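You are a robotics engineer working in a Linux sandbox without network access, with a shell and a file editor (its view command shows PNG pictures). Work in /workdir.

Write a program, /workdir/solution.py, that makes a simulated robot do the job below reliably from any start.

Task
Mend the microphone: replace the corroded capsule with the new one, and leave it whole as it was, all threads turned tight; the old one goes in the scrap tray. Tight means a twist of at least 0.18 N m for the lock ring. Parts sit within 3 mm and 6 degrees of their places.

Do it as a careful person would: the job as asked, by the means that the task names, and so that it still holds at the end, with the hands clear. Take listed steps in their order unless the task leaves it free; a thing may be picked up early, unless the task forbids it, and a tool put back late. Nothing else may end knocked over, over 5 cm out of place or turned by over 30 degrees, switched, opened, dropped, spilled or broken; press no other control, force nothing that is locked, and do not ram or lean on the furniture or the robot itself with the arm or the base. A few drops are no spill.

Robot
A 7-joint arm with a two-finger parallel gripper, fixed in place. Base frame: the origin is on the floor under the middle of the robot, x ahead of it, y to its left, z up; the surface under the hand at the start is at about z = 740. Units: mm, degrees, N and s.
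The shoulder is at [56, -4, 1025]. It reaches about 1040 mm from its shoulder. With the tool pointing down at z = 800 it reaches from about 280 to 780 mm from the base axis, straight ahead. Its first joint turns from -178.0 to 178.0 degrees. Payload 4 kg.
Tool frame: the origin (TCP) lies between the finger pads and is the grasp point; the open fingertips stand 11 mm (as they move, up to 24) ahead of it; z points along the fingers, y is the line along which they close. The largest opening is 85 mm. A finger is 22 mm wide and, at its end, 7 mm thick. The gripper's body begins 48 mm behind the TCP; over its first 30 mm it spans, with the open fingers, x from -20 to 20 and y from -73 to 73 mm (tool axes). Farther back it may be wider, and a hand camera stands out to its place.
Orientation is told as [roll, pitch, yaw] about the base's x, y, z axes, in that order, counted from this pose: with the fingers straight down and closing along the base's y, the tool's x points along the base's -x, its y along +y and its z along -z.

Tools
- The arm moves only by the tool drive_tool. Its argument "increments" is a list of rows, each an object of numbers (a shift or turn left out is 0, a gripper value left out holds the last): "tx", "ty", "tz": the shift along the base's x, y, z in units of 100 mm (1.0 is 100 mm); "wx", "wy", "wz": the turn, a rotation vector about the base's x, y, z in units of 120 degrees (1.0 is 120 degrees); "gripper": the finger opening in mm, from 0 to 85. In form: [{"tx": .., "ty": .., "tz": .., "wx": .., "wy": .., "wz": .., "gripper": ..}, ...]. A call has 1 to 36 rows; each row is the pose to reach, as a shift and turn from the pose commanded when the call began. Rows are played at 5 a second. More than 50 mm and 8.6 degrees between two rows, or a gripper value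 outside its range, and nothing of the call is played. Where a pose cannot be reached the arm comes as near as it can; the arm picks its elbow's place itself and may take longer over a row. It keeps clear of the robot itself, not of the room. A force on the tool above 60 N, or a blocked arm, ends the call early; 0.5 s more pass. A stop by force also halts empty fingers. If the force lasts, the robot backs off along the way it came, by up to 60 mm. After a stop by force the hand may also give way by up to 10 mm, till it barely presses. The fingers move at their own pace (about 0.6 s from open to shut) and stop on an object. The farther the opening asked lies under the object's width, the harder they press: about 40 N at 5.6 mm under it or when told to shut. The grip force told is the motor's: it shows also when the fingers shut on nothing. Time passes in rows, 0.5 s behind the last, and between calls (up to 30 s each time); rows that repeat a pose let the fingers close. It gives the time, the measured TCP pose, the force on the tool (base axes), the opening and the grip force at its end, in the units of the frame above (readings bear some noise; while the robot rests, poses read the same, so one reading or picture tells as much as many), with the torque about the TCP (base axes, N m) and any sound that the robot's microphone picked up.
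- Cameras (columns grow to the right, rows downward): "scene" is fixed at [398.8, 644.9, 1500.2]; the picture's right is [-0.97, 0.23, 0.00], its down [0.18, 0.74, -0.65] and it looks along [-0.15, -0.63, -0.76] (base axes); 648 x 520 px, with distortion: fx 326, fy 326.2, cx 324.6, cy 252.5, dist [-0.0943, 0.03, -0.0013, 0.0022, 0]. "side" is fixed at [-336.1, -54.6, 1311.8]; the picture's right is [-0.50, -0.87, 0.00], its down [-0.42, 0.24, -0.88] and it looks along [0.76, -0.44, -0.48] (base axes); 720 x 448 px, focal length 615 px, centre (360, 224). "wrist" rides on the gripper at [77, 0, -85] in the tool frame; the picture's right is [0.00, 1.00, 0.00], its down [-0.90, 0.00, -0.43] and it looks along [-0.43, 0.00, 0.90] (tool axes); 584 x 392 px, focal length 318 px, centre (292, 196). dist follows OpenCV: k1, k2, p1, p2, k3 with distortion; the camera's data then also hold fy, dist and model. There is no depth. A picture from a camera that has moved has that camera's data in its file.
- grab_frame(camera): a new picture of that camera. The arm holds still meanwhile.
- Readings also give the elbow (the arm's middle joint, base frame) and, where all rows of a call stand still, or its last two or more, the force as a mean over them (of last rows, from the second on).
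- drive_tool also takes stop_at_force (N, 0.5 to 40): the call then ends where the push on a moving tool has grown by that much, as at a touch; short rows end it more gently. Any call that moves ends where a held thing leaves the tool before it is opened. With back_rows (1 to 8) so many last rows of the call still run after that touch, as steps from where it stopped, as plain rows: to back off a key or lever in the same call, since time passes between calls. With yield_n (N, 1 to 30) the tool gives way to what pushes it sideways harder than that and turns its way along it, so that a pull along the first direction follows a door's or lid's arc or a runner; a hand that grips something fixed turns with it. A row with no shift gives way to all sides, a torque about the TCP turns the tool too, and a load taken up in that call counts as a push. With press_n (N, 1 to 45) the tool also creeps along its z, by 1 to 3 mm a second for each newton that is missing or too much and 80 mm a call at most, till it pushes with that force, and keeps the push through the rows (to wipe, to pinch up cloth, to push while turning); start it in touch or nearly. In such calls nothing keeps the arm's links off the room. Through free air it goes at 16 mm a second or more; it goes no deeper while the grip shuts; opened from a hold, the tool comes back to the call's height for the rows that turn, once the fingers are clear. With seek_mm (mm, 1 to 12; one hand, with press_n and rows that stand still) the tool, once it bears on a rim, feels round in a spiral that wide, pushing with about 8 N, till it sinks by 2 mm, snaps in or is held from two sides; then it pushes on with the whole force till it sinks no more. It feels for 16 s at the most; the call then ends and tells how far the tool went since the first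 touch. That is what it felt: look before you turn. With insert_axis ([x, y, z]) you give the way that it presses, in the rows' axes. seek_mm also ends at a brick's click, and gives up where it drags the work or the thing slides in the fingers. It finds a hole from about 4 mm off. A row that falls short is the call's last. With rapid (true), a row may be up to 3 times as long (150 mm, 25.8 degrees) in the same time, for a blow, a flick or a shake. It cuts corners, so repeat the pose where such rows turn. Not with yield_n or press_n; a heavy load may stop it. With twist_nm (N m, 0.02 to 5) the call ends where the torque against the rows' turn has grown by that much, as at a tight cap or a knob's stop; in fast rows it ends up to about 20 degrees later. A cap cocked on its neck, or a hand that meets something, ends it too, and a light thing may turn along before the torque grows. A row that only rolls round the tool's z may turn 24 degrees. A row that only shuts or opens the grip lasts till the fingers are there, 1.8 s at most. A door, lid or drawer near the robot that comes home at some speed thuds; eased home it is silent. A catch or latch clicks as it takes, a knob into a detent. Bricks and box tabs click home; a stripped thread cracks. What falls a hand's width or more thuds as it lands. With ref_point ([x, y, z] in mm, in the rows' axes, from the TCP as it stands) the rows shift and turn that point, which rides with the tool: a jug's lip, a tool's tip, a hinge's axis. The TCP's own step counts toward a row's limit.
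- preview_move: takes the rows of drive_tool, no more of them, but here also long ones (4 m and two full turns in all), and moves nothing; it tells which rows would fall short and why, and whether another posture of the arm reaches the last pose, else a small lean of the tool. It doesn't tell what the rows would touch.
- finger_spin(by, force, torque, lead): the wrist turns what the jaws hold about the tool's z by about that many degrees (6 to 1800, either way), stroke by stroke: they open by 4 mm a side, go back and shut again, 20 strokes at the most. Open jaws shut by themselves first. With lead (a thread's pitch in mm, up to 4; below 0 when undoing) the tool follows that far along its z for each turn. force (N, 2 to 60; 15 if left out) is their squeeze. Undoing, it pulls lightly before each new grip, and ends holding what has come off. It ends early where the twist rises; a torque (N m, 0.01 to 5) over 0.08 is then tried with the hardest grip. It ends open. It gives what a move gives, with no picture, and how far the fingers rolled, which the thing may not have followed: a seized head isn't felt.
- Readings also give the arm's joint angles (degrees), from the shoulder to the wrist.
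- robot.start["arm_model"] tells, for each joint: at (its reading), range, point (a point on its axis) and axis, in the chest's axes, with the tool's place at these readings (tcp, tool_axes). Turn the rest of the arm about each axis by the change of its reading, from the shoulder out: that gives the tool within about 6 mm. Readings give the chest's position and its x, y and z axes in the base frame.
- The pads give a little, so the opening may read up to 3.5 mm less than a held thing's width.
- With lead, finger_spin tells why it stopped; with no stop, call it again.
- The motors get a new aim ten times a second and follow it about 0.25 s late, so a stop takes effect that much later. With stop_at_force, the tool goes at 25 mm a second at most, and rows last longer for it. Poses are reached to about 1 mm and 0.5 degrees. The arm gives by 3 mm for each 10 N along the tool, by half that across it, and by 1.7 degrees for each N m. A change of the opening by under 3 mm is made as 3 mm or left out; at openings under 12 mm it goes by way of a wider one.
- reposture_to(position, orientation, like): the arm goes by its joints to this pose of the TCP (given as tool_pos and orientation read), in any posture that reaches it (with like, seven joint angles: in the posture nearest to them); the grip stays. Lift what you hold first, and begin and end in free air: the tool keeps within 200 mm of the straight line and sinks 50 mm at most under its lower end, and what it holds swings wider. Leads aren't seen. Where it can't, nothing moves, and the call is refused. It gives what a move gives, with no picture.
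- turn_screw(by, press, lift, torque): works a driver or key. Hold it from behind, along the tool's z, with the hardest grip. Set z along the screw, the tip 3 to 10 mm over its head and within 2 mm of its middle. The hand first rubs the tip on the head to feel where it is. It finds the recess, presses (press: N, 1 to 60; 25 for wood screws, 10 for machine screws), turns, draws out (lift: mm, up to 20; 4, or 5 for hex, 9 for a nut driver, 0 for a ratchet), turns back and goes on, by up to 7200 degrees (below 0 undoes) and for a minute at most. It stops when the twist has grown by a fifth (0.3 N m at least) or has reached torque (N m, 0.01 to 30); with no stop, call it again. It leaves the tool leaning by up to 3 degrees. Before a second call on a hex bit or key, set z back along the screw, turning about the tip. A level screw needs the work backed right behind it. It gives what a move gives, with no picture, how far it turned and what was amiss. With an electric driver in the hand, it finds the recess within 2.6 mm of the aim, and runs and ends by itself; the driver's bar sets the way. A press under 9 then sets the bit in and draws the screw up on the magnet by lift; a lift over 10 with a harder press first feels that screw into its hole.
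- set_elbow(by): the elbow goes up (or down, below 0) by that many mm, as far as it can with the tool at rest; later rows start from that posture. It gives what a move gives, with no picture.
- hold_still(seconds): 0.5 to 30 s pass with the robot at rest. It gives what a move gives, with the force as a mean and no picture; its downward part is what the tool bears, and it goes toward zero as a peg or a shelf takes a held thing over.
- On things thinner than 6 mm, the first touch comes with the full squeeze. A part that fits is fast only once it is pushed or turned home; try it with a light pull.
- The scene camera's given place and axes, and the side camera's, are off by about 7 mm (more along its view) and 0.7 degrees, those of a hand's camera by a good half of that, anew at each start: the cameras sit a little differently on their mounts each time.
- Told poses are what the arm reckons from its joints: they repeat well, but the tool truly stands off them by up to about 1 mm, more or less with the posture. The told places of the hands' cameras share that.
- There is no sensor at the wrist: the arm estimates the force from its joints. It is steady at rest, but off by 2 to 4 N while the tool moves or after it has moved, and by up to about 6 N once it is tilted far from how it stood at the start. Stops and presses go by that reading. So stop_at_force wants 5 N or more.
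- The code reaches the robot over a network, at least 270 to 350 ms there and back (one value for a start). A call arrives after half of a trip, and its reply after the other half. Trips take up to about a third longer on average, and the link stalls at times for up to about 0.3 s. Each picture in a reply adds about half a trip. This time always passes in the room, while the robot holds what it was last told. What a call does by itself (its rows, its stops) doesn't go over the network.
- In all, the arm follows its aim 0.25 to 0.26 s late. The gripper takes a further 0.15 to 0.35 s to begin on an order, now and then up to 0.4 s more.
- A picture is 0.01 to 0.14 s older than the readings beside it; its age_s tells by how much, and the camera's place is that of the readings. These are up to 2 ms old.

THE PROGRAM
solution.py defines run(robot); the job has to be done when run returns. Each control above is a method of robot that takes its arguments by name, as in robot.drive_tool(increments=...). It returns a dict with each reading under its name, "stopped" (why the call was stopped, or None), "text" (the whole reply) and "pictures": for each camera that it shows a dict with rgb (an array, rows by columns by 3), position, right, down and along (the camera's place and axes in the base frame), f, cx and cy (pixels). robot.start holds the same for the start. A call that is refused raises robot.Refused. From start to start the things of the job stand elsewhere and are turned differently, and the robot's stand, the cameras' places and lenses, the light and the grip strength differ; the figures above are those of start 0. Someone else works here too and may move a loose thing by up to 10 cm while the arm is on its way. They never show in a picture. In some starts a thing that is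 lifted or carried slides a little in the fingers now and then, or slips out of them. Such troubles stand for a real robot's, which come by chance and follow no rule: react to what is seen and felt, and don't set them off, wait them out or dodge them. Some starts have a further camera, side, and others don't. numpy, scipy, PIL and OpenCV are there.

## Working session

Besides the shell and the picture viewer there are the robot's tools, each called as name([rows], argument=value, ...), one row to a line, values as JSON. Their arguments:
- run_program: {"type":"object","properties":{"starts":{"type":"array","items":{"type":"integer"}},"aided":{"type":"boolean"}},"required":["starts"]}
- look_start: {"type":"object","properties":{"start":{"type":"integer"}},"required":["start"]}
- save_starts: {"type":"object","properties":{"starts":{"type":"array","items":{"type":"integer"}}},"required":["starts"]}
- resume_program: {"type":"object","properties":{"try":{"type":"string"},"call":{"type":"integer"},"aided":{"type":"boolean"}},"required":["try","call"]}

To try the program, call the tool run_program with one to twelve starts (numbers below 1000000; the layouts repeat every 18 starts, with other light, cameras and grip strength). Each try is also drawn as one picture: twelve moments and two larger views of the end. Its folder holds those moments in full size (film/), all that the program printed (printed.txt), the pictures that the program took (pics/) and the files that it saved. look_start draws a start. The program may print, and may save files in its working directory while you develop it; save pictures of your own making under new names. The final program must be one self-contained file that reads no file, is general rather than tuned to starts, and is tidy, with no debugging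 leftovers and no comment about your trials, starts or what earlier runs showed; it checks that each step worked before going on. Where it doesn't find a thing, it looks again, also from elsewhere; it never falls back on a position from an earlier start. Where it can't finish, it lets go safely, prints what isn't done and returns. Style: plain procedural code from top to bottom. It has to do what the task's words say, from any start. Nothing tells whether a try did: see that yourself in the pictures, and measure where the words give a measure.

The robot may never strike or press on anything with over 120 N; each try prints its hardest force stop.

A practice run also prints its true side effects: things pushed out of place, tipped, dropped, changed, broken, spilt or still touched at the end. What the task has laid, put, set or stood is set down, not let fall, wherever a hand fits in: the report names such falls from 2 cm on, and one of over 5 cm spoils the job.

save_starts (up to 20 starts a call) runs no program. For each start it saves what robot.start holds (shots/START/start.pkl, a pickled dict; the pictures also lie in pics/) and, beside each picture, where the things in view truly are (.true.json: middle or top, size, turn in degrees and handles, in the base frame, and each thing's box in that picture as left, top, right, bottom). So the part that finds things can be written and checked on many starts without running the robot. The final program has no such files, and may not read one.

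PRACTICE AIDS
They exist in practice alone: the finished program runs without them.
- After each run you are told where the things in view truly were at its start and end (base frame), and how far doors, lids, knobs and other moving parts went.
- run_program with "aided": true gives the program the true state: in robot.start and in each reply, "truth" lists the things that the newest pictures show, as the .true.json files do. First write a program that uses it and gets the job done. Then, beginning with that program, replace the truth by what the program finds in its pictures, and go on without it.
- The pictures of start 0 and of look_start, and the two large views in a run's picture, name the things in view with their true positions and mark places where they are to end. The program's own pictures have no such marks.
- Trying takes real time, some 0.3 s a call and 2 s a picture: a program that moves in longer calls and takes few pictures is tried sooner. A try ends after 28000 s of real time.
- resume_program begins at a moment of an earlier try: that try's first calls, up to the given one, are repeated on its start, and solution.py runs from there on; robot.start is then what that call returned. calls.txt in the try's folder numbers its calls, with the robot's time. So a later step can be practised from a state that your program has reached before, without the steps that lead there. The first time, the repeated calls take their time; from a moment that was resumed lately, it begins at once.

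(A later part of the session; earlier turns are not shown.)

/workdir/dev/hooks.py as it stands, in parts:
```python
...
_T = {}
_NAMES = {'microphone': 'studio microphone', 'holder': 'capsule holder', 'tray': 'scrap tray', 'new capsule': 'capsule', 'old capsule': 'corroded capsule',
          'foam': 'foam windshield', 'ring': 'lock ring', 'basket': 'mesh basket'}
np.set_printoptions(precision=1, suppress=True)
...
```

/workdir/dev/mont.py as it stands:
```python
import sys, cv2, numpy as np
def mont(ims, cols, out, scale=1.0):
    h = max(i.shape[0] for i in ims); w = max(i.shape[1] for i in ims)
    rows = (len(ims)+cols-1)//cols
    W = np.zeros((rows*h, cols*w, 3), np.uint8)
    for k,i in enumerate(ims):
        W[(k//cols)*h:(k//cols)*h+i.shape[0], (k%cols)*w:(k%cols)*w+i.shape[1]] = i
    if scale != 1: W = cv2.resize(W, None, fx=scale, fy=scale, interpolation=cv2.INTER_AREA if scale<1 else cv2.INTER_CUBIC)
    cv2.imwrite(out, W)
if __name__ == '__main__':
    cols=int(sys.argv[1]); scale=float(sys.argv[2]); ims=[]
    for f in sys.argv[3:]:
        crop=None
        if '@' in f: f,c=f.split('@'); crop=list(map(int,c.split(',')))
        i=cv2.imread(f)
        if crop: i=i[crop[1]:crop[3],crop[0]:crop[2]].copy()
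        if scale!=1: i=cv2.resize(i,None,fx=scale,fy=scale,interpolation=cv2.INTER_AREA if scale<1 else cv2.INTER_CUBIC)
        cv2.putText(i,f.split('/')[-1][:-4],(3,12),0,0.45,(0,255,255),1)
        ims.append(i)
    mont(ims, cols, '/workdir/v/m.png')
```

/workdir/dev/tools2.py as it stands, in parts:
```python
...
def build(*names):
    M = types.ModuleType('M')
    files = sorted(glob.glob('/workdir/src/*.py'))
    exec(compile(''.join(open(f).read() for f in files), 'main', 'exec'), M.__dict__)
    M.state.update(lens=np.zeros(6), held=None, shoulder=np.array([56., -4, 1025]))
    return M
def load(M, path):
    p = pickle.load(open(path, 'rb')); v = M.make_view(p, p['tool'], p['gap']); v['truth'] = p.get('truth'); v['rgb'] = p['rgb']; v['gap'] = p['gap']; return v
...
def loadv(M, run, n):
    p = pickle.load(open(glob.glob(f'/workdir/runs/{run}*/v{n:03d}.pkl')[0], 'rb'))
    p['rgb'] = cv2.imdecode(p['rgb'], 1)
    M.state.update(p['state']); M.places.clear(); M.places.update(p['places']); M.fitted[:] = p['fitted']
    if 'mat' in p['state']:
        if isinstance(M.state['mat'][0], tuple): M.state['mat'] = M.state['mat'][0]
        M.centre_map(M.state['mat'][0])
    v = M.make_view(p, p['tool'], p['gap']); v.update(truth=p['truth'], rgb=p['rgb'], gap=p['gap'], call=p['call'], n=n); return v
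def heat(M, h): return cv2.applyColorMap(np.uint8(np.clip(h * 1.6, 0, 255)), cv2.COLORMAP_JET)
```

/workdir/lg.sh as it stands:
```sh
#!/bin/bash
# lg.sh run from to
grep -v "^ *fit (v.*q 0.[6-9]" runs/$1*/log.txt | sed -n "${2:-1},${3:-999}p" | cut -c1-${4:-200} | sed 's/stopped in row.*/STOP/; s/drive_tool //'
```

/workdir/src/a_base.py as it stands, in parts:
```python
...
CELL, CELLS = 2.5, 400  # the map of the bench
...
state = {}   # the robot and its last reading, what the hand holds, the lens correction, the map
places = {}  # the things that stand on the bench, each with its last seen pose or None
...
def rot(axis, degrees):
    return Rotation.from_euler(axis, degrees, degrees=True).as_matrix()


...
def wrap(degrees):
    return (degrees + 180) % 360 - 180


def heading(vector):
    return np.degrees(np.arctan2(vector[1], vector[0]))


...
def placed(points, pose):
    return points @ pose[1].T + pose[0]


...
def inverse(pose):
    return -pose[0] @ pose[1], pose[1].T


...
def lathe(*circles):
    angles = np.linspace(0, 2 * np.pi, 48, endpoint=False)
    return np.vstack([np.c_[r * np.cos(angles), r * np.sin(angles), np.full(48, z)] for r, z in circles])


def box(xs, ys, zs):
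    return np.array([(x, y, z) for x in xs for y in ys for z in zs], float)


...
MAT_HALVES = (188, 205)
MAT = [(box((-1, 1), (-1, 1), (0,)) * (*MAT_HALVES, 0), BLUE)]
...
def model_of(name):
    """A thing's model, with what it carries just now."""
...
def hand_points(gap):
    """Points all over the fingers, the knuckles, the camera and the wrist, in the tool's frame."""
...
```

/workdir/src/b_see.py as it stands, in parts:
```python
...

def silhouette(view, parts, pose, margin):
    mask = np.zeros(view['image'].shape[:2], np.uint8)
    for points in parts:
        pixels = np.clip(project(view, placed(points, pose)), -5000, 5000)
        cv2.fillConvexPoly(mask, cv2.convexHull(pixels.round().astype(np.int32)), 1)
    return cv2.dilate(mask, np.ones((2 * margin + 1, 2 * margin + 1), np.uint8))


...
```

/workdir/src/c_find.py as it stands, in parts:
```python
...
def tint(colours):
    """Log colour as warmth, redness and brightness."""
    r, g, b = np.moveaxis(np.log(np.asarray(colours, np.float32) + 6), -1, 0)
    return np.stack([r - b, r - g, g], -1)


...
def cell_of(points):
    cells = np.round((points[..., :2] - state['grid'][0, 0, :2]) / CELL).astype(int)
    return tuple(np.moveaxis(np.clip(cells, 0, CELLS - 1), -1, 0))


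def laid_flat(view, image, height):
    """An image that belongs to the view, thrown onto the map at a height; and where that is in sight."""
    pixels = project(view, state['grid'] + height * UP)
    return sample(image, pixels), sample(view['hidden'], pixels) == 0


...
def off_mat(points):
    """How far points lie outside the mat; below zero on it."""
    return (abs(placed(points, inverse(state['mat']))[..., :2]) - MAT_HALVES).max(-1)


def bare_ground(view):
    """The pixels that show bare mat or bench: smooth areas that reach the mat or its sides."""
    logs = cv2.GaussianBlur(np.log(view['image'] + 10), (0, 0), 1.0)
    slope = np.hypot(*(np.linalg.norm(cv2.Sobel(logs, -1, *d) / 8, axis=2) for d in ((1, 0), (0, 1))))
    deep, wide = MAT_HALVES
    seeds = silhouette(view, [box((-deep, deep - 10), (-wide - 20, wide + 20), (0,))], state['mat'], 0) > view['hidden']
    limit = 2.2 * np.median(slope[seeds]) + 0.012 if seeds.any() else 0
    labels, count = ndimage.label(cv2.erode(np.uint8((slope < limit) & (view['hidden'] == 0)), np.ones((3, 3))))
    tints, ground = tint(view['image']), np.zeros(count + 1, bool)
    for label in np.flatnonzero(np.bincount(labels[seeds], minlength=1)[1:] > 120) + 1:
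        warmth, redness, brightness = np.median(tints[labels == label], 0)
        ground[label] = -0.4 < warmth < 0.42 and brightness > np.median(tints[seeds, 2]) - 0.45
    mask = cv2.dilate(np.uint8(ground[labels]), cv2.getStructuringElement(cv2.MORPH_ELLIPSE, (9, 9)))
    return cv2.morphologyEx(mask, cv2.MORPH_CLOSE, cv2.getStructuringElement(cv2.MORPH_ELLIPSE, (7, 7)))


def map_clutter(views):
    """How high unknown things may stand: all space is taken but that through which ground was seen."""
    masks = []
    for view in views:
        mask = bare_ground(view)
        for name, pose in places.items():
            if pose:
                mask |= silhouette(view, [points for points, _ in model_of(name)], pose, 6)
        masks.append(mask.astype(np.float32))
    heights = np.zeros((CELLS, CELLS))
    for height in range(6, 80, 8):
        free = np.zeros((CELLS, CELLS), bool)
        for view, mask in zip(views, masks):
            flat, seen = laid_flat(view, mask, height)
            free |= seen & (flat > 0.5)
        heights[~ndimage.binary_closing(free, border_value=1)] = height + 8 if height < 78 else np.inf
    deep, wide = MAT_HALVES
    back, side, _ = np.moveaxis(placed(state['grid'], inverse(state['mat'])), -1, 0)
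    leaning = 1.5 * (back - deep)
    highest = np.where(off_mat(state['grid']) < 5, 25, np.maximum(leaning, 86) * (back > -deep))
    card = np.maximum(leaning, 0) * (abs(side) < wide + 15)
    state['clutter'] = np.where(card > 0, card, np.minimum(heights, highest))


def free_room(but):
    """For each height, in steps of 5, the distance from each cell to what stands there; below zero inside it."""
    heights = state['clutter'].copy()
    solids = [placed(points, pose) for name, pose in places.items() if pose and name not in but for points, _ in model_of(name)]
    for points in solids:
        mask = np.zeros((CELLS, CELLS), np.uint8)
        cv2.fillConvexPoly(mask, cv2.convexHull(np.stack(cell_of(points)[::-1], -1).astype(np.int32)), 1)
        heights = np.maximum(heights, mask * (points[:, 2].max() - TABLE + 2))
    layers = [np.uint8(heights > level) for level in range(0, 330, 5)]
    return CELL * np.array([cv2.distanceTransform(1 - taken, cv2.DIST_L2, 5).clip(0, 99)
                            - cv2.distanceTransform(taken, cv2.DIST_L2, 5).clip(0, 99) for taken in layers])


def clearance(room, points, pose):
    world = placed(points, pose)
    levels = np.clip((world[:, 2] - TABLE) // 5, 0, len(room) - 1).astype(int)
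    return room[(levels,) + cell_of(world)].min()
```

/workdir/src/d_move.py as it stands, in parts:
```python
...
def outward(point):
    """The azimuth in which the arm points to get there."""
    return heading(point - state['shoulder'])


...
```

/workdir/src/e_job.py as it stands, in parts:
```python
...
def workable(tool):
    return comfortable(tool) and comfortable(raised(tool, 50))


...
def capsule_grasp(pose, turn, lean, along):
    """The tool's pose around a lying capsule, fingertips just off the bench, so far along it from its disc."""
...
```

View /workdir/v/m.png

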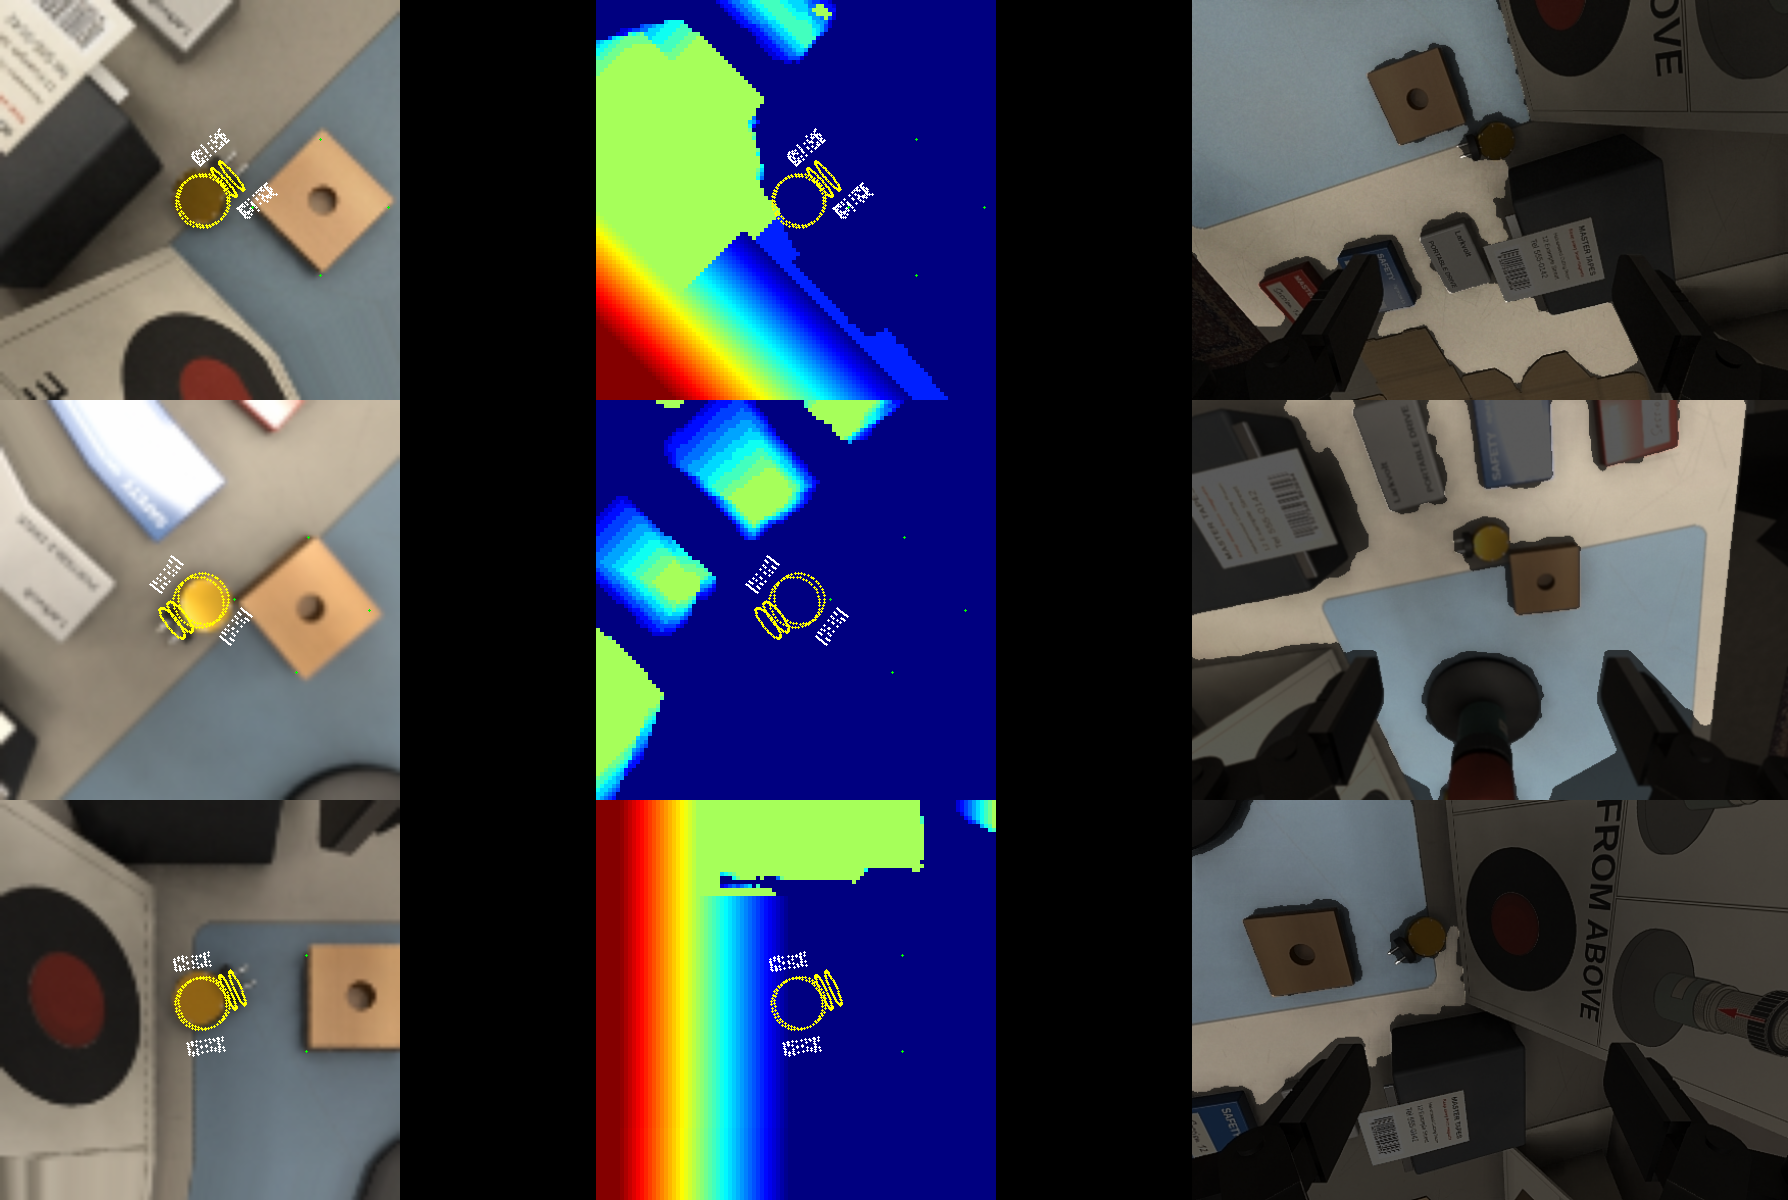

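```bash
cd /workdir/dev && cat > t11.py <<'EOF'
from tools2 import *
import json
np.set_printoptions(precision=0,suppress=True)
M=build(); ims=[]
for s in range(18):
    T={}
    for f in glob.glob(f'/workdir/shots/{s}/**/*.true.json',recursive=True):
        d=json.load(open(f)); d=d if isinstance(d,list) else d.get('things',d)
        for t in d:
            if 'centre' in t: T.setdefault(t['name'],t)
    if 'scrap tray' not in T: print(s,list(T)); continue
    tr=T['scrap tray']; yaw=tr['yaw']+90; R=M.rot('z',yaw); mat=(np.array(tr['centre'],float)*[1,1,0]+[0,0,740]-R@[98,152,0],R)
    im=np.full((400,330,3),200,np.uint8)
    def poly(P,col):
        q=M.placed(P,M.inverse(mat)); u=np.c_[130-q[:,1]*0.55,170-q[:,0]*0.55]
        cv2.fillConvexPoly(im,cv2.convexHull(u.round().astype(np.int32)),col)
    poly(M.placed(M.MAT[0][0],mat),(200,160,130))
    out=[]
    for n,t in T.items():
        c=np.array(t['centre'],float); q=M.placed(c,M.inverse(mat))
        if n=='capsule':
            Rr=M.rot('xz',(t['tilt'],t['yaw'])); pose=(c+8.4*Rr[:,2],Rr)
            for pts,_ in M.CAPSULE: poly(M.placed(pts,pose),(0,200,255))
        elif n=='studio microphone': poly(M.lathe((65,0))+c,(50,50,50))
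        elif 'size' in t and n not in('foam windshield','lock ring','mesh basket') and np.linalg.norm(q[:2])<420:
            h=np.array(t['size'])/2; poly(M.placed(M.box((-h[0],h[0]),(-h[1],h[1]),(0,)),(c,M.rot('z',t['yaw']))),(90,130,180) if 'holder' in n else (120,120,120) if n!='label' else (255,255,255))
        if n in('capsule','capsule holder','studio microphone'): out.append(f'{n[-6:]} {q[:2]}')
        if s==1 and n in ('label','label feeder','leaflet','drive','screening can'): print(n,q,t['size'],t['yaw']-yaw,t['tilt'])
    cv2.putText(im,str(s),(5,20),0,0.7,(0,0,255),2); ims.append(im[20:290])
    print(s,'yaw',M.wrap(yaw),'mat',mat[0][:2],sorted(out))
mont(ims,6,'/workdir/v/m.png')
EOF
python t11.py
```

```text
0 yaw -90.0 mat [ 223. -437.] ['apsule [ 109. -120.]', 'ophone [-49.   3.]']
1 ['studio microphone', 'foam windshield', 'capsule', 'lock ring', 'master tape', 'safety tape', 'label', 'capsule holder', 'drive']
2 ['studio microphone', 'foam windshield', 'capsule', 'lock ring', 'terminal nut']
3 yaw -90.0 mat [ 223. -537.] ['apsule [ 148. -175.]', 'holder [  92. -168.]', 'ophone [-17. -30.]']
4 yaw -45.0 mat [ 466. -363.] ['apsule [  65. -227.]', 'holder [  89. -153.]', 'ophone [  5. -43.]']
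5 yaw -45.0 mat [ 360. -257.] ['apsule [ 128. -207.]', 'ophone [74.  6.]']
6 ['studio microphone', 'foam windshield', 'capsule', 'lock ring']
7 ['studio microphone', 'foam windshield', 'capsule', 'lock ring', 'master tape', 'safety tape', 'label', 'drive', 'capsule holder', 'mailer left inner wall']
8 yaw -90.0 mat [ 173. -587.] ['apsule [ 174. -156.]', 'ophone [ 24. -14.]']
9 yaw -90.0 mat [ 273. -487.] ['apsule [151.   0.]', 'holder [  88. -153.]', 'ophone [-13.   9.]']
10 ['studio microphone', 'foam windshield', 'capsule', 'lock ring', 'label', 'safety tape', 'master tape', 'drive', 'capsule holder', 'mailer left inner wall', 'label feeder', 'mailer left wall top']
11 yaw -45.0 mat [ 466. -222.] ['apsule [  15. -230.]', 'holder [ -36. -184.]', 'ophone [ 55. -41.]']
12 ['studio microphone', 'foam windshield', 'capsule', 'lock ring', 'terminal nut', 'lamp lens']
13 ['studio microphone', 'foam windshield', 'capsule', 'lock ring', 'label', 'safety tape', 'drive', 'capsule holder', 'master tape', 'label feeder', 'mailer left inner wall', 'mailer left wall top', 'mailer left outer wall', 'mailer left back ear', 'mailer left lid wing']
14 ['studio microphone', 'foam windshield', 'capsule', 'lock ring', 'master tape', 'safety tape', 'mailer left inner wall', 'drive', 'label', 'mailer left wall top', 'mailer left outer wall', 'mailer left front ear', 'capsule holder', 'mailer left back ear', 'label feeder']
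15 ['studio microphone', 'foam windshield', 'capsule', 'lock ring', 'terminal nut']
16 yaw -90.0 mat [ 123. -487.] ['apsule [108.  51.]', 'holder [  88. -153.]', 'ophone [-40.  21.]']
17 ['studio microphone', 'foam windshield', 'capsule', 'lock ring', 'terminal nut']
```

View /workdir/v/m.png

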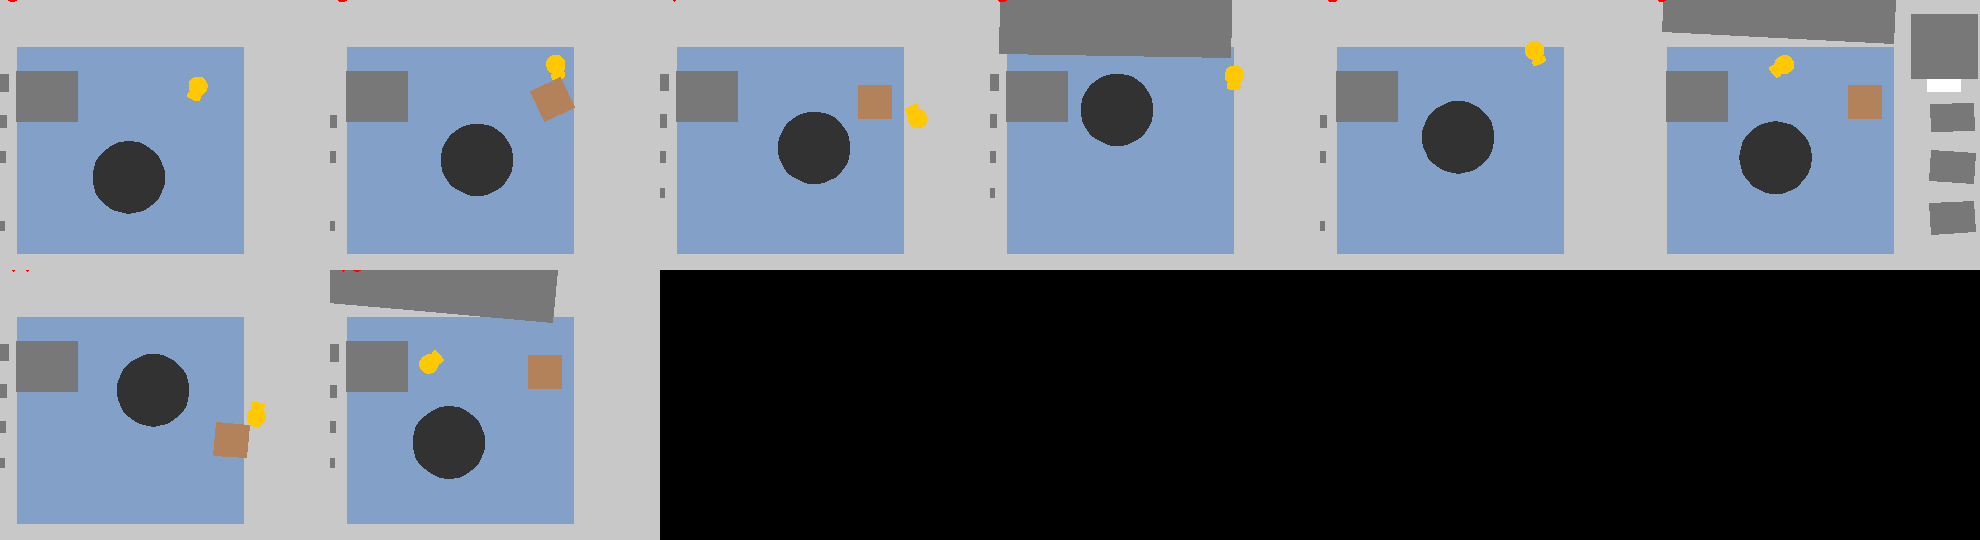

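```bash
cd /workdir/dev && cat > t12.py <<'EOF'
from tools2 import *
M=build(); ims=[]
for run in sys.argv[1:]:
    sv=[loadv(M,run,n) for n in (10,11,12)]; close=[loadv(M,run,n) for n in (13,14)]; loadv(M,run,13)
    M.map_clutter(close+sv)
    h=np.minimum(M.state['clutter'],159); im=heat(M,h)
    for n,p in M.places.items():
        if p:
            for pts,_ in M.model_of(n)[:1]: cv2.polylines(im,[cv2.convexHull(np.stack(M.cell_of(M.placed(pts,p))[::-1],-1).astype(np.int32))],True,(255,255,255))
    cv2.polylines(im,[cv2.convexHull(np.stack(M.cell_of(M.placed(M.MAT[0][0],M.state['mat']))[::-1],-1).astype(np.int32))],True,(255,0,255))
    A=cv2.getRotationMatrix2D((200,200),90-M.heading(M.state['mat'][1][:,0])+90,1.3)
    im=cv2.warpAffine(im,A,(400,400))[40:340]; cv2.putText(im,run,(5,20),0,0.6,(255,255,255),2); ims.append(im)
mont(ims,4,'/workdir/v/m.png')
EOF
python t12.py 019_start3 020_start1 020_start4 020_start5 020_start7 020_start8 020_start11
```

```text
(no output)
```

View /workdir/v/m.png

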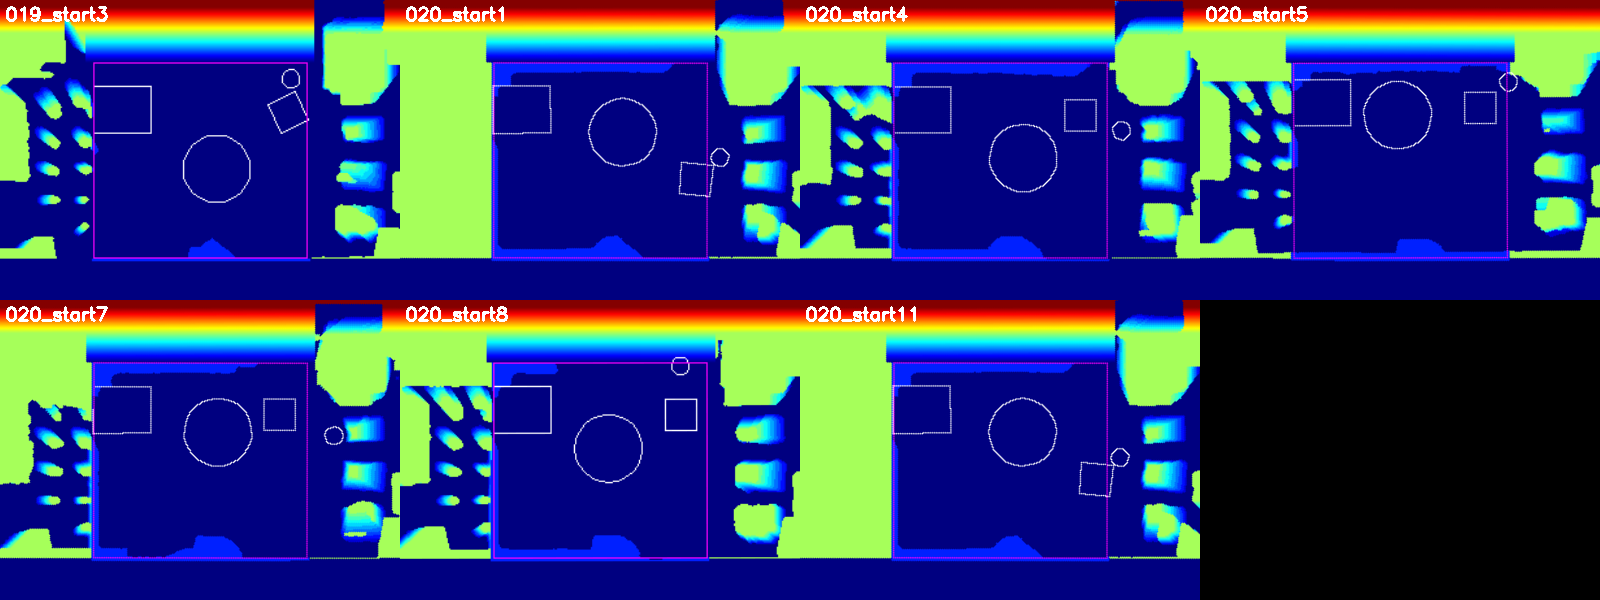

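```bash
cd /workdir/dev && cat > t13.py <<'EOF'
from tools2 import *
from scipy import ndimage
M=build(); ims=[]
for run,n in (('020_start5',13),('020_start5',14),('020_start8',13)):
    view=loadv(M,run,n)
    logs = cv2.GaussianBlur(np.log(view['image'] + 10), (0, 0), 1.0)
    slope = np.hypot(*(np.linalg.norm(cv2.Sobel(logs, -1, *d) / 8, axis=2) for d in ((1, 0), (0, 1))))
    print(np.median(slope))
    t=M.tint(cv2.GaussianBlur(view['image'],(0,0),1.5))
    ims+=[cv2.applyColorMap(np.uint8(np.clip(slope*4000,0,255)),cv2.COLORMAP_JET), cv2.applyColorMap(np.uint8(np.clip((t[...,0]+0.4)*255,0,255)),cv2.COLORMAP_JET), cv2.applyColorMap(np.uint8(np.clip((t[...,2]-3)*100,0,255)),cv2.COLORMAP_JET)]
mont(ims,3,'/workdir/v/m.png')
EOF
python t13.py
```

```text
0.0120765455
0.011674356
0.009852913
```

View /workdir/v/m.png

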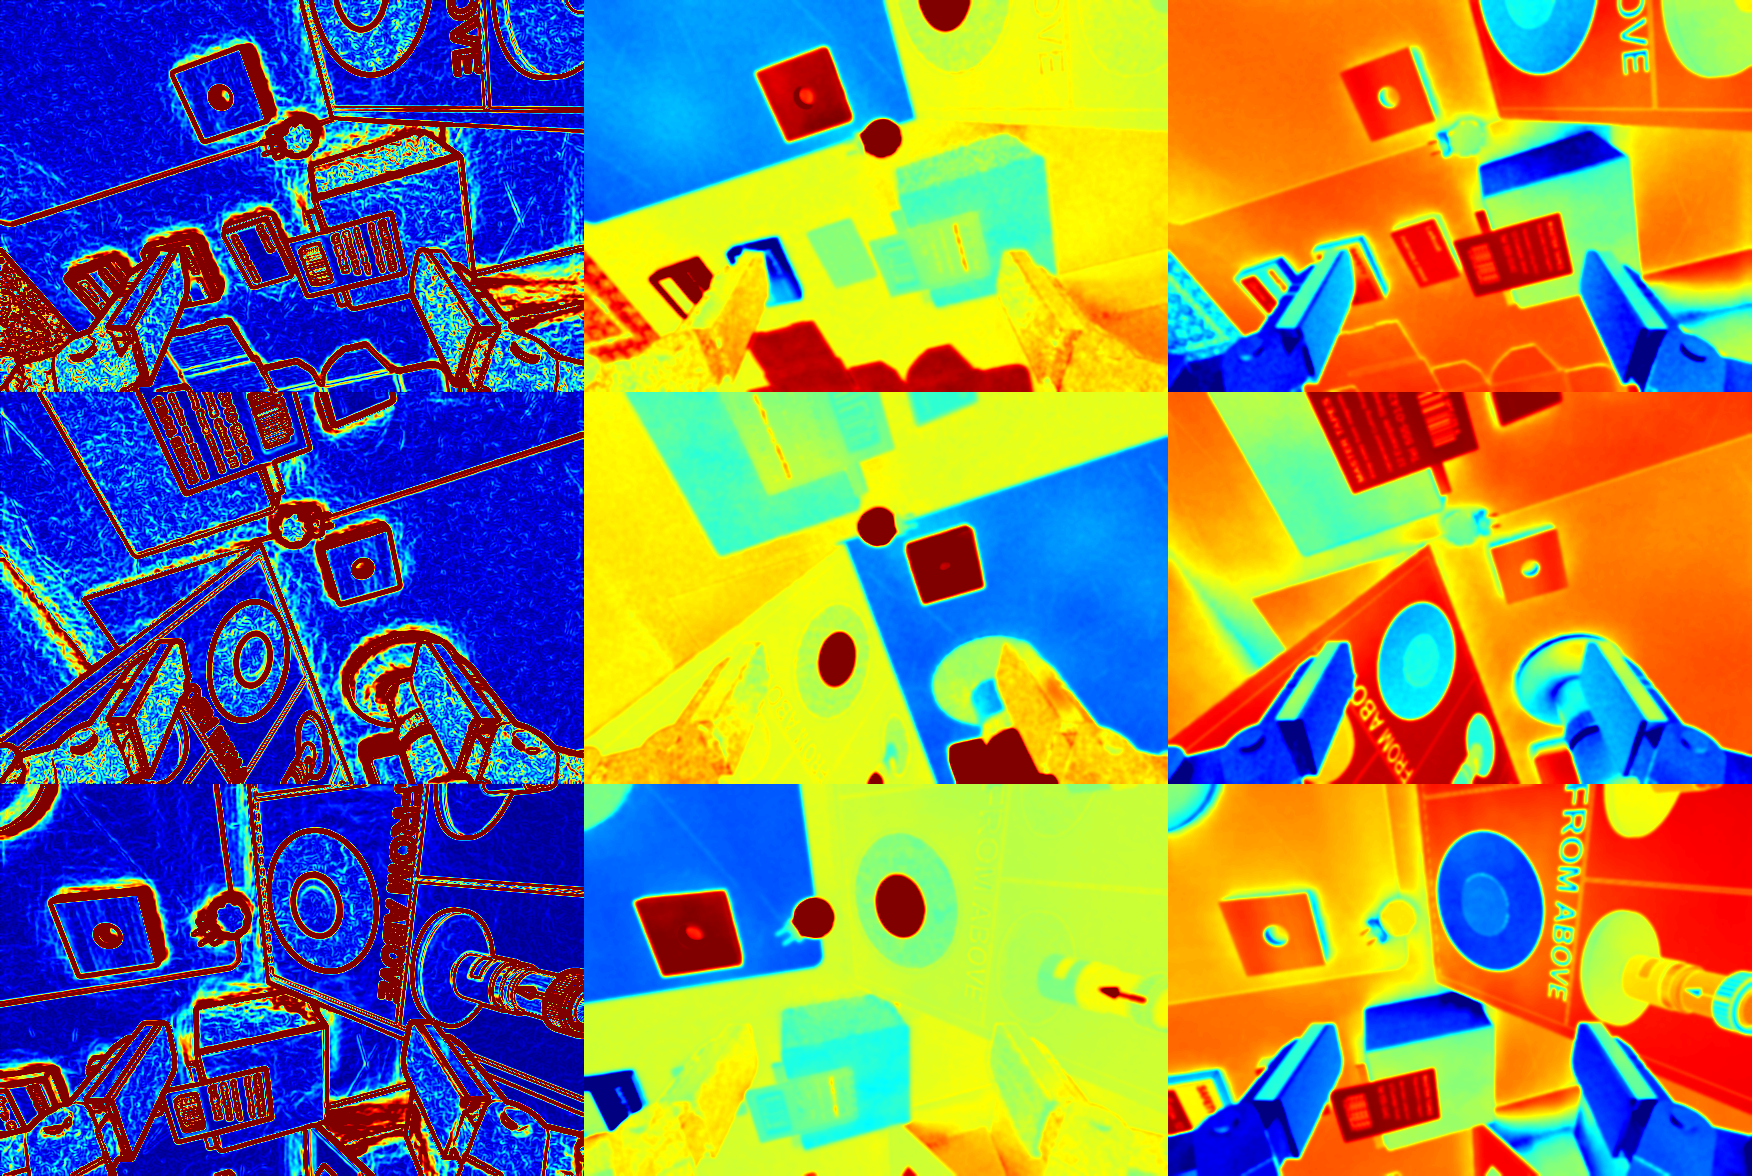

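```bash
cd /workdir && ./lg.sh 020_start4 7 36 190 | grep -v "> locate"; grep -h -A7 "> screw_tight" runs/020_start[147]/log.txt | grep "#" | cut -c1-170; grep -h "off_seat (\|in_tray [0-9]\|press_n\|pop" runs/020_start[147]/log.txt | cut -c1-130
```

```text
  search new capsule <[ 341.2 -568.5  749. ] yaw -105.0 tilt 79.2> [0.74, 0.62, 0.36, 0.35, 0.34] T [352.0, -570.0, 750.0] y-104.0 t100
> stand_capsule #27 t56
  < locate (v13, v14) <[ 342.3 -567.8  749. ] yaw -106.2 tilt 78.7> T [352.0, -570.0, 750.0] y-104.0 t100
  < best_of (-0.32558298, <[ 342.3 -567.8  765.7] yaw -16.2 tilt 0.0>, 46, 33)
  < best_of (15.71, <[ 265.3 -388.5  749. ] yaw 133.8 tilt 78.7>)
    < descend 0.30
  < close_on True hold <[ 0.1  0.  16.8] yaw 90.0 tilt 78.7> world <[ 342.4 -568.7  749.1] yaw -104.7 tilt 78.8> T [352.0, -571.0, 750.0] y-104.0 t100 gap 32.80 40.60
  > set_down <[ 265.4 -388.5  765.8] yaw -136.2 tilt 0.1> 46 #38 t85
      #42 {'stop_at_force': 7} t 96.20 [265.3, -388.6, 766.2] F [-2.2, -0.1, -1.0] Mz 0.17 gap 32.80 40.50 [] STOP
    < descend 0.44
  < locate (v16, v17) <[ 265.1 -389.4  749. ] yaw 138.8 tilt 77.1> T [261.0, -396.0, 750.0] y139.0 t100
  < best_of (23.67, <[ 265.1 -389.4  765.7] yaw -131.2 tilt 0.0>, 46, 33)
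  < best_of (18.73, <[ 265.3 -363.5  749. ] yaw 118.8 tilt 77.1>)
    < descend -0.50
  < close_on True hold <[ 0.   0.  16.6] yaw 90.0 tilt 77.1> world <[ 264.9 -389.7  748.7] yaw 139.3 tilt 76.9> T [261.0, -396.0, 750.0] y139.0 t100 gap 33.20 40.50
  > set_down <[ 265.4 -363.5  765.6] yaw -151.2 tilt 0.0> 46 #55 t125
      !! SLID new capsule #57 in tool [ 8.9  0.6 25. ] -> [ 9.3 -0.  22.3] T [258.0, -368.0, 756.0] y113.0 t89 tool <[ 266.1 -363.4  778.3] yaw -151.2 tilt 0.3> gap 32.80
      #57 {'stop_at_force': 7} t 130.50 [266.1, -363.4, 778.3] F [-0.9, 1.1, -1.0] Mz 0.09 gap 32.80 39.70 [] STOP
      #58 {'stop_at_force': 7} t 132.20 [264.8, -363.7, 773.8] F [-0.4, 0.5, -0.2] Mz 0.04 gap 32.80 40.10 [] STOP
      #59 {'stop_at_force': 7} t 133.80 [265.1, -364.0, 773.3] F [0.0, -0.6, -0.8] Mz 0.09 gap 32.80 39.40 [] STOP
    < descend 7.70
  < locate (v19, v20) <[ 263.6 -364.4  749. ] yaw 111.5 tilt 77.1> T [257.0, -368.0, 750.0] y112.0 t100
  < locate (v21) <[ 419.5 -534.6  740. ] yaw 134.9 tilt 0.0> T [421.0, -534.0, 749.0] y-135.0 t0
  < best_of (8.99225, <[ 419.5 -534.6  782. ] yaw -60.0 tilt 0.0>)
    < descend 0.38
  < close_on True hold <[-6.5 -0.  18.2] yaw 90.0 tilt 47.8> world <[ 264.2 -364.6  748.5] yaw 110.6 tilt 77.1> T [257.0, -368.0, 751.0] y111.0 t101 gap 33.20 40.40
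  > screw_tight #236 t587
    #237 finger_spin {'by': 900, 'force': 20, 'lead': 1, 'torque': 0.25} t 650.50 [385.2, -309.6, 837.0] F [1.1, -1.3, 0.9] Mz -0.01 gap 71.20 0.00 ['fingers rolled: 900.
    #238 finger_spin {'by': 900, 'force': 20, 'lead': 1, 'torque': 0.25} t 677.70 [385.4, -309.8, 836.8] F [1.2, -1.4, -0.1] Mz 0.02 gap 70.90 0.10 ['fingers rolled: 172.
    #240 drive_tool {} t 681.00 [385.4, -309.8, 836.8] F [-0.6, 0.4, 8.4] Mz 0.07 gap 58.00 49.90 [] 
    #241 drive_tool {'twist_nm': 0.3} t 682.20 [385.4, -309.8, 836.8] F [1.8, -0.9, 2.7] Mz -0.21 gap 58.00 50.10 [] stopped in row 3: the torque grew by the amount asked
  > off_seat ring #244 t687
    > locate microphone True #244 t687
  > screw_tight #221 t562
    #222 finger_spin {'by': 900, 'force': 20, 'lead': 1, 'torque': 0.25} t 624.60 [437.4, -396.3, 838.3] F [-1.5, 0.0, -0.7] Mz 0.01 gap 71.50 0.00 ['fingers rolled: 900.
    #223 finger_spin {'by': 900, 'force': 20, 'lead': 1, 'torque': 0.25} t 651.30 [437.5, -396.1, 838.7] F [-1.1, 0.7, -0.7] Mz -0.03 gap 72.40 0.10 ['fingers rolled: 164
    !! SLID ring #224 in tool [ 0.6 -0.6 15.8] -> [-0.4  0.  18.7] T [438.0, -396.0, 820.0] y35.0 t0 tool <[ 437.4 -396.   838.7] yaw -179.6 tilt 0.5> gap 57.30
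    #225 drive_tool {} t 654.70 [437.4, -396.1, 838.7] F [-2.8, 2.9, 9.0] Mz 0.23 gap 57.30 40.30 [] 
    #226 drive_tool {'twist_nm': 0.3} t 656.00 [437.4, -396.0, 838.6] F [-2.0, 1.6, 0.8] Mz -0.14 gap 57.30 40.90 [] stopped in row 3: the torque grew by the amount asked
  > off_seat ring #229 t661
    > locate microphone True #229 t661
  > screw_tight #220 t579
    #221 finger_spin {'by': 900, 'force': 20, 'lead': 1, 'torque': 0.25} t 642.00 [515.7, -248.5, 838.1] F [1.0, 1.8, 0.8] Mz 0.00 gap 71.60 0.10 ['fingers rolled: 900.0'
    #222 finger_spin {'by': 900, 'force': 20, 'lead': 1, 'torque': 0.25} t 668.60 [515.0, -248.3, 837.8] F [1.0, 0.4, -0.4] Mz -0.18 gap 71.60 0.00 ['fingers rolled: 164.
    #224 drive_tool {} t 672.20 [514.9, -248.3, 837.8] F [-2.0, 2.4, 8.1] Mz -0.03 gap 57.80 41.80 [] 
    #225 drive_tool {'twist_nm': 0.3} t 673.40 [514.9, -248.3, 837.7] F [0.9, 0.3, -0.3] Mz -0.33 gap 57.80 41.80 [] stopped in row 2: the torque grew by the amount asked
    #226 drive_tool {} t 674.40 [514.8, -248.3, 837.7] F [2.2, -0.6, -8.2] Mz -0.12 gap 57.10 41.30 [] 
  > off_seat ring #228 t678
    > locate microphone True #228 t678
  #168 drive_tool {} t 456.90 [386.3, -310.4, 884.6] F [1.1, -2.0, -0.3] Mz 0.06 gap 12.00 50.10 ['heard: pop'] 
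  < in_tray 1881.25 T [559.0, -271.0, 754.0] y-46.0 t100
    #196 drive_tool {'press_n': 22} t 514.40 [386.1, -309.3, 860.3] F [-2.7, 4.6, 21.3] Mz -0.05 gap 12.00 49.30 ['heard: snap'] 
  < off_seat (0.79, 0.76) T [385.0, -310.0, 841.0] y41.0 t0
  < off_seat (0.61, 0.75) T [386.0, -310.0, 850.0] y-139.0 t0
  < off_seat (0.53, 0.61) T [386.0, -310.0, 820.0] y26.0 t0
  < off_seat (0.51, 0.89) T [387.0, -310.0, 862.0] y-143.0 t0
  #153 drive_tool {} t 424.30 [437.1, -397.6, 885.0] F [-1.8, 1.3, -1.4] Mz -0.17 gap 12.00 40.70 ['heard: pop'] 
  < in_tray 925.00 T [625.0, -343.0, 754.0] y135.0 t100
    #180 drive_tool {'press_n': 22} t 481.40 [436.6, -396.3, 863.8] F [-6.3, 5.7, 22.7] Mz 0.13 gap 12.00 41.00 [] 
    #181 drive_tool {'press_n': 33} t 484.20 [436.9, -396.5, 859.2] F [-8.1, 8.6, 32.0] Mz 0.19 gap 12.00 41.10 ['heard: snap'] 
  < off_seat (0.74, 0.80) T [438.0, -396.0, 841.0] y-134.0 t0
  < off_seat (0.17, 0.75) T [438.0, -396.0, 850.0] y-130.0 t0
  < off_seat (1.53, 0.51) T [438.0, -396.0, 820.0] y35.0 t0
  < off_seat (0.71, 0.89) T [438.0, -397.0, 862.0] y-133.0 t0
  #151 drive_tool {} t 432.60 [517.3, -248.4, 885.1] F [1.3, -0.3, 2.2] Mz -0.03 gap 11.90 42.10 ['heard: pop'] 
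  < in_tray 1056.25 T [662.0, -165.0, 754.0] y-45.0 t100
    #179 drive_tool {'press_n': 22} t 494.90 [514.9, -248.7, 863.7] F [-5.2, -0.8, 21.4] Mz 0.02 gap 11.90 41.70 [] 
    #180 drive_tool {'press_n': 33} t 497.80 [514.9, -249.0, 858.9] F [-8.1, 0.2, 32.6] Mz 0.09 gap 11.90 41.40 ['heard: snap'] 
  < off_seat (0.83, 0.78) T [516.0, -248.0, 841.0] y-146.0 t0
  < off_seat (0.53, 0.78) T [516.0, -247.0, 850.0] y-146.0 t0
  < off_seat (0.93, 0.54) T [516.0, -248.0, 820.0] y15.0 t0
  < off_seat (0.79, 0.82) T [517.0, -247.0, 862.0] y-148.0 t0
```

```bash
cd /workdir/dev && cat > t14.py <<'EOF'
from tools2 import *
np.set_printoptions(precision=1,suppress=True,linewidth=200)
M=build(); ims=[]
for run in sys.argv[1:]:
    sv=[loadv(M,run,n) for n in (10,11,12)]; close=[loadv(M,run,n) for n in (13,14)]; loadv(M,run,13)
    M.map_clutter(close+sv); room=M.free_room(['new capsule']); P=M.hand_points(46)
    print(run,M.state['links'],M.state['shoulder'])
    for back in (120,60,0,-60,-120):
        row=[]
        for side in (150,75,0,-75,-150):
            spot=M.placed(np.array([back,side,9.]),M.state['mat']); s=''
            for yaw in range(0,360,30):
                pose=(spot,M.rot('xz',(100,M.outward(spot)+yaw-90))); tool=M.capsule_grasp(pose,0,55,0)
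                c=M.clearance(room,P,tool)
                s+='.' if not M.workable(tool) else '-' if c<10 else 'o' if c<25 else 'O'
            row.append(s)
        print('  '.join(row))
EOF
python t14.py 020_start5 020_start4
```

```text
020_start5 [np.float64(420.78372116801285), np.float64(314.4771215843849), np.float64(309.50042003202515)] [  60.1    0.  1024.8]
..--.....--.  ...--...--..  ...--...--..  ...--...--..  ...--...--..
...--...--..  ...--...--..  ...--...--..  ...--...--..  ...--...--..
...--...--..  ...--...--..  ....-...-...  ....o...-...  ...--...--..
....-...-...  ............  ............  ............  ............
............  ............  ............  ............  ............
020_start4 [np.float64(420.8336963694804), np.float64(314.39710558464117), np.float64(309.5005492725336)] [  59.9    0.  1024.7]
..-.......-.  ..-.......-.  ..-.......o.  ..o.......-.  ..-.......-.
..--.....--.  ..--.....--.  ..--.....--.  ..--.....--.  ..--.....--.
..--.....--.  ..--.....--.  ..--.....--.  ..--.....--.  ..--.....--.
..o-o...---.  ...--...--..  ...--...--..  ...--...--..  ...--...--..
...--...--..  ...o-...--..  ...--...--..  ...-o...--..  ...--...-o..
```

```bash
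cd /workdir && python - <<'EOF'
p='src/c_find.py'; s=open(p).read()
i=s.index('def bare_ground(view):'); j=s.index('def free_room(but):')
s=s[:i]+'''def bare_ground(view):
    """The pixels that show bare mat or bench: smooth areas that reach the mat or its sides, and shadows on the bench."""
    logs = cv2.GaussianBlur(np.log(view['image'] + 10), (0, 0), 1.0)
    slope = np.hypot(*(np.linalg.norm(cv2.Sobel(logs, -1, *d) / 8, axis=2) for d in ((1, 0), (0, 1))))
    deep, wide = MAT_HALVES
    seeds = silhouette(view, [box((-deep, deep - 10), (-wide - 20, wide + 20), (0,))], state['mat'], 0) > view['hidden']
    limit = 2.2 * np.median(slope[seeds]) + 0.012 if seeds.any() else 0
    labels, count = ndimage.label(cv2.erode(np.uint8((slope < limit) & (view['hidden'] == 0)), np.ones((3, 3))))
    tints, ground, bench = tint(cv2.GaussianBlur(view['image'], (0, 0), 1.2)), np.zeros(count + 1, bool), []
    for label in np.flatnonzero(np.bincount(labels[seeds], minlength=1)[1:] > 120) + 1:
        usual = np.median(tints[labels == label], 0)
        ground[label] = -0.4 < usual[0] < 0.42 and usual[2] > np.median(tints[seeds, 2]) - 0.45
        bench += [usual] * int(ground[label])
    mask = cv2.dilate(np.uint8(ground[labels]), disc(4))
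    if bench:
        shaded = (abs(tints - max(bench, key=lambda usual: usual[0]) + [0, 0, 0.6]) < [0.045, 0.04, 0.6]).all(-1)
        mask |= cv2.dilate(cv2.erode(np.uint8(shaded), disc(2)), disc(3))
    return cv2.morphologyEx(mask, cv2.MORPH_CLOSE, disc(3))


def flat_tops(views, heights):
    """Cut each small heap of unknown space down to the height at which the views of it agree best."""
    broad = cv2.dilate(cv2.erode(np.uint8(heights > 70), disc(14)), disc(20))
    labels, count = ndimage.label((heights > 0) > broad)
    levels, costs = np.arange(4, 80, 6), []
    for height in levels:
        flats, seen = map(np.array, zip(*(laid_flat(view, np.log(view['image'] + 20), height) for view in views)))
        mean = (flats * seen[..., None]).sum(0) / np.maximum(seen.sum(0), 1)[..., None]
        spread = (abs(flats - mean).sum(-1) * seen).sum(0) / np.maximum(seen.sum(0) - 1, 1)
        costs.append(ndimage.mean(np.where(seen.sum(0) > 1, spread, 0.5), labels, np.arange(1, count + 1)))
    sure = np.min(costs, 0) < 0.75 * np.median(costs, 0)
    return np.minimum(heights, np.r_[np.inf, np.where(sure, levels[np.argmin(costs, 0)] + 8, 60)][labels])


def map_clutter(views):
    """How high unknown things may stand: all space is taken but that through which ground was seen."""
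    masks = []
    for view in views:
        mask = bare_ground(view)
        for name, pose in places.items():
            if pose:
                mask |= silhouette(view, [points for points, _ in model_of(name)], pose, 6)
        masks.append(mask.astype(np.float32))
    heights = np.zeros((CELLS, CELLS))
    for height in range(6, 80, 8):
        free = np.zeros((CELLS, CELLS), bool)
        for view, mask in zip(views, masks):
            flat, seen = laid_flat(view, mask, height)
            free |= seen & (flat > 0.5)
        heights[~ndimage.binary_closing(free, border_value=1)] = height + 8 if height < 78 else np.inf
    deep, wide = MAT_HALVES
    back, side, _ = np.moveaxis(placed(state['grid'], inverse(state['mat'])), -1, 0)
    leaning = 1.5 * (back - deep)
    highest = np.where(off_mat(state['grid']) < 5, 25, np.maximum(leaning, 86) * (back > -deep))
    card = np.maximum(leaning, 0) * (abs(side) < wide + 15)
    state['clutter'] = np.where(card > 0, card, np.minimum(flat_tops(views, heights), highest))


'''+s[j:]
open(p,'w').write(s)
p='src/b_see.py'; s=open(p).read()
s=s.replace('''def silhouette(''','''def disc(radius):
    return cv2.getStructuringElement(cv2.MORPH_ELLIPSE, (2 * radius + 1, 2 * radius + 1))


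def silhouette(''').replace("np.ones((2 * margin + 1, 2 * margin + 1), np.uint8))","disc(margin))")
open(p,'w').write(s)
EOF
cd dev; time python t12.py 019_start3 020_start1 020_start4 020_start5 020_start7 020_start8 020_start11
```

```text
real	0m9.986s
user	0m10.886s
sys	0m0.383s
```

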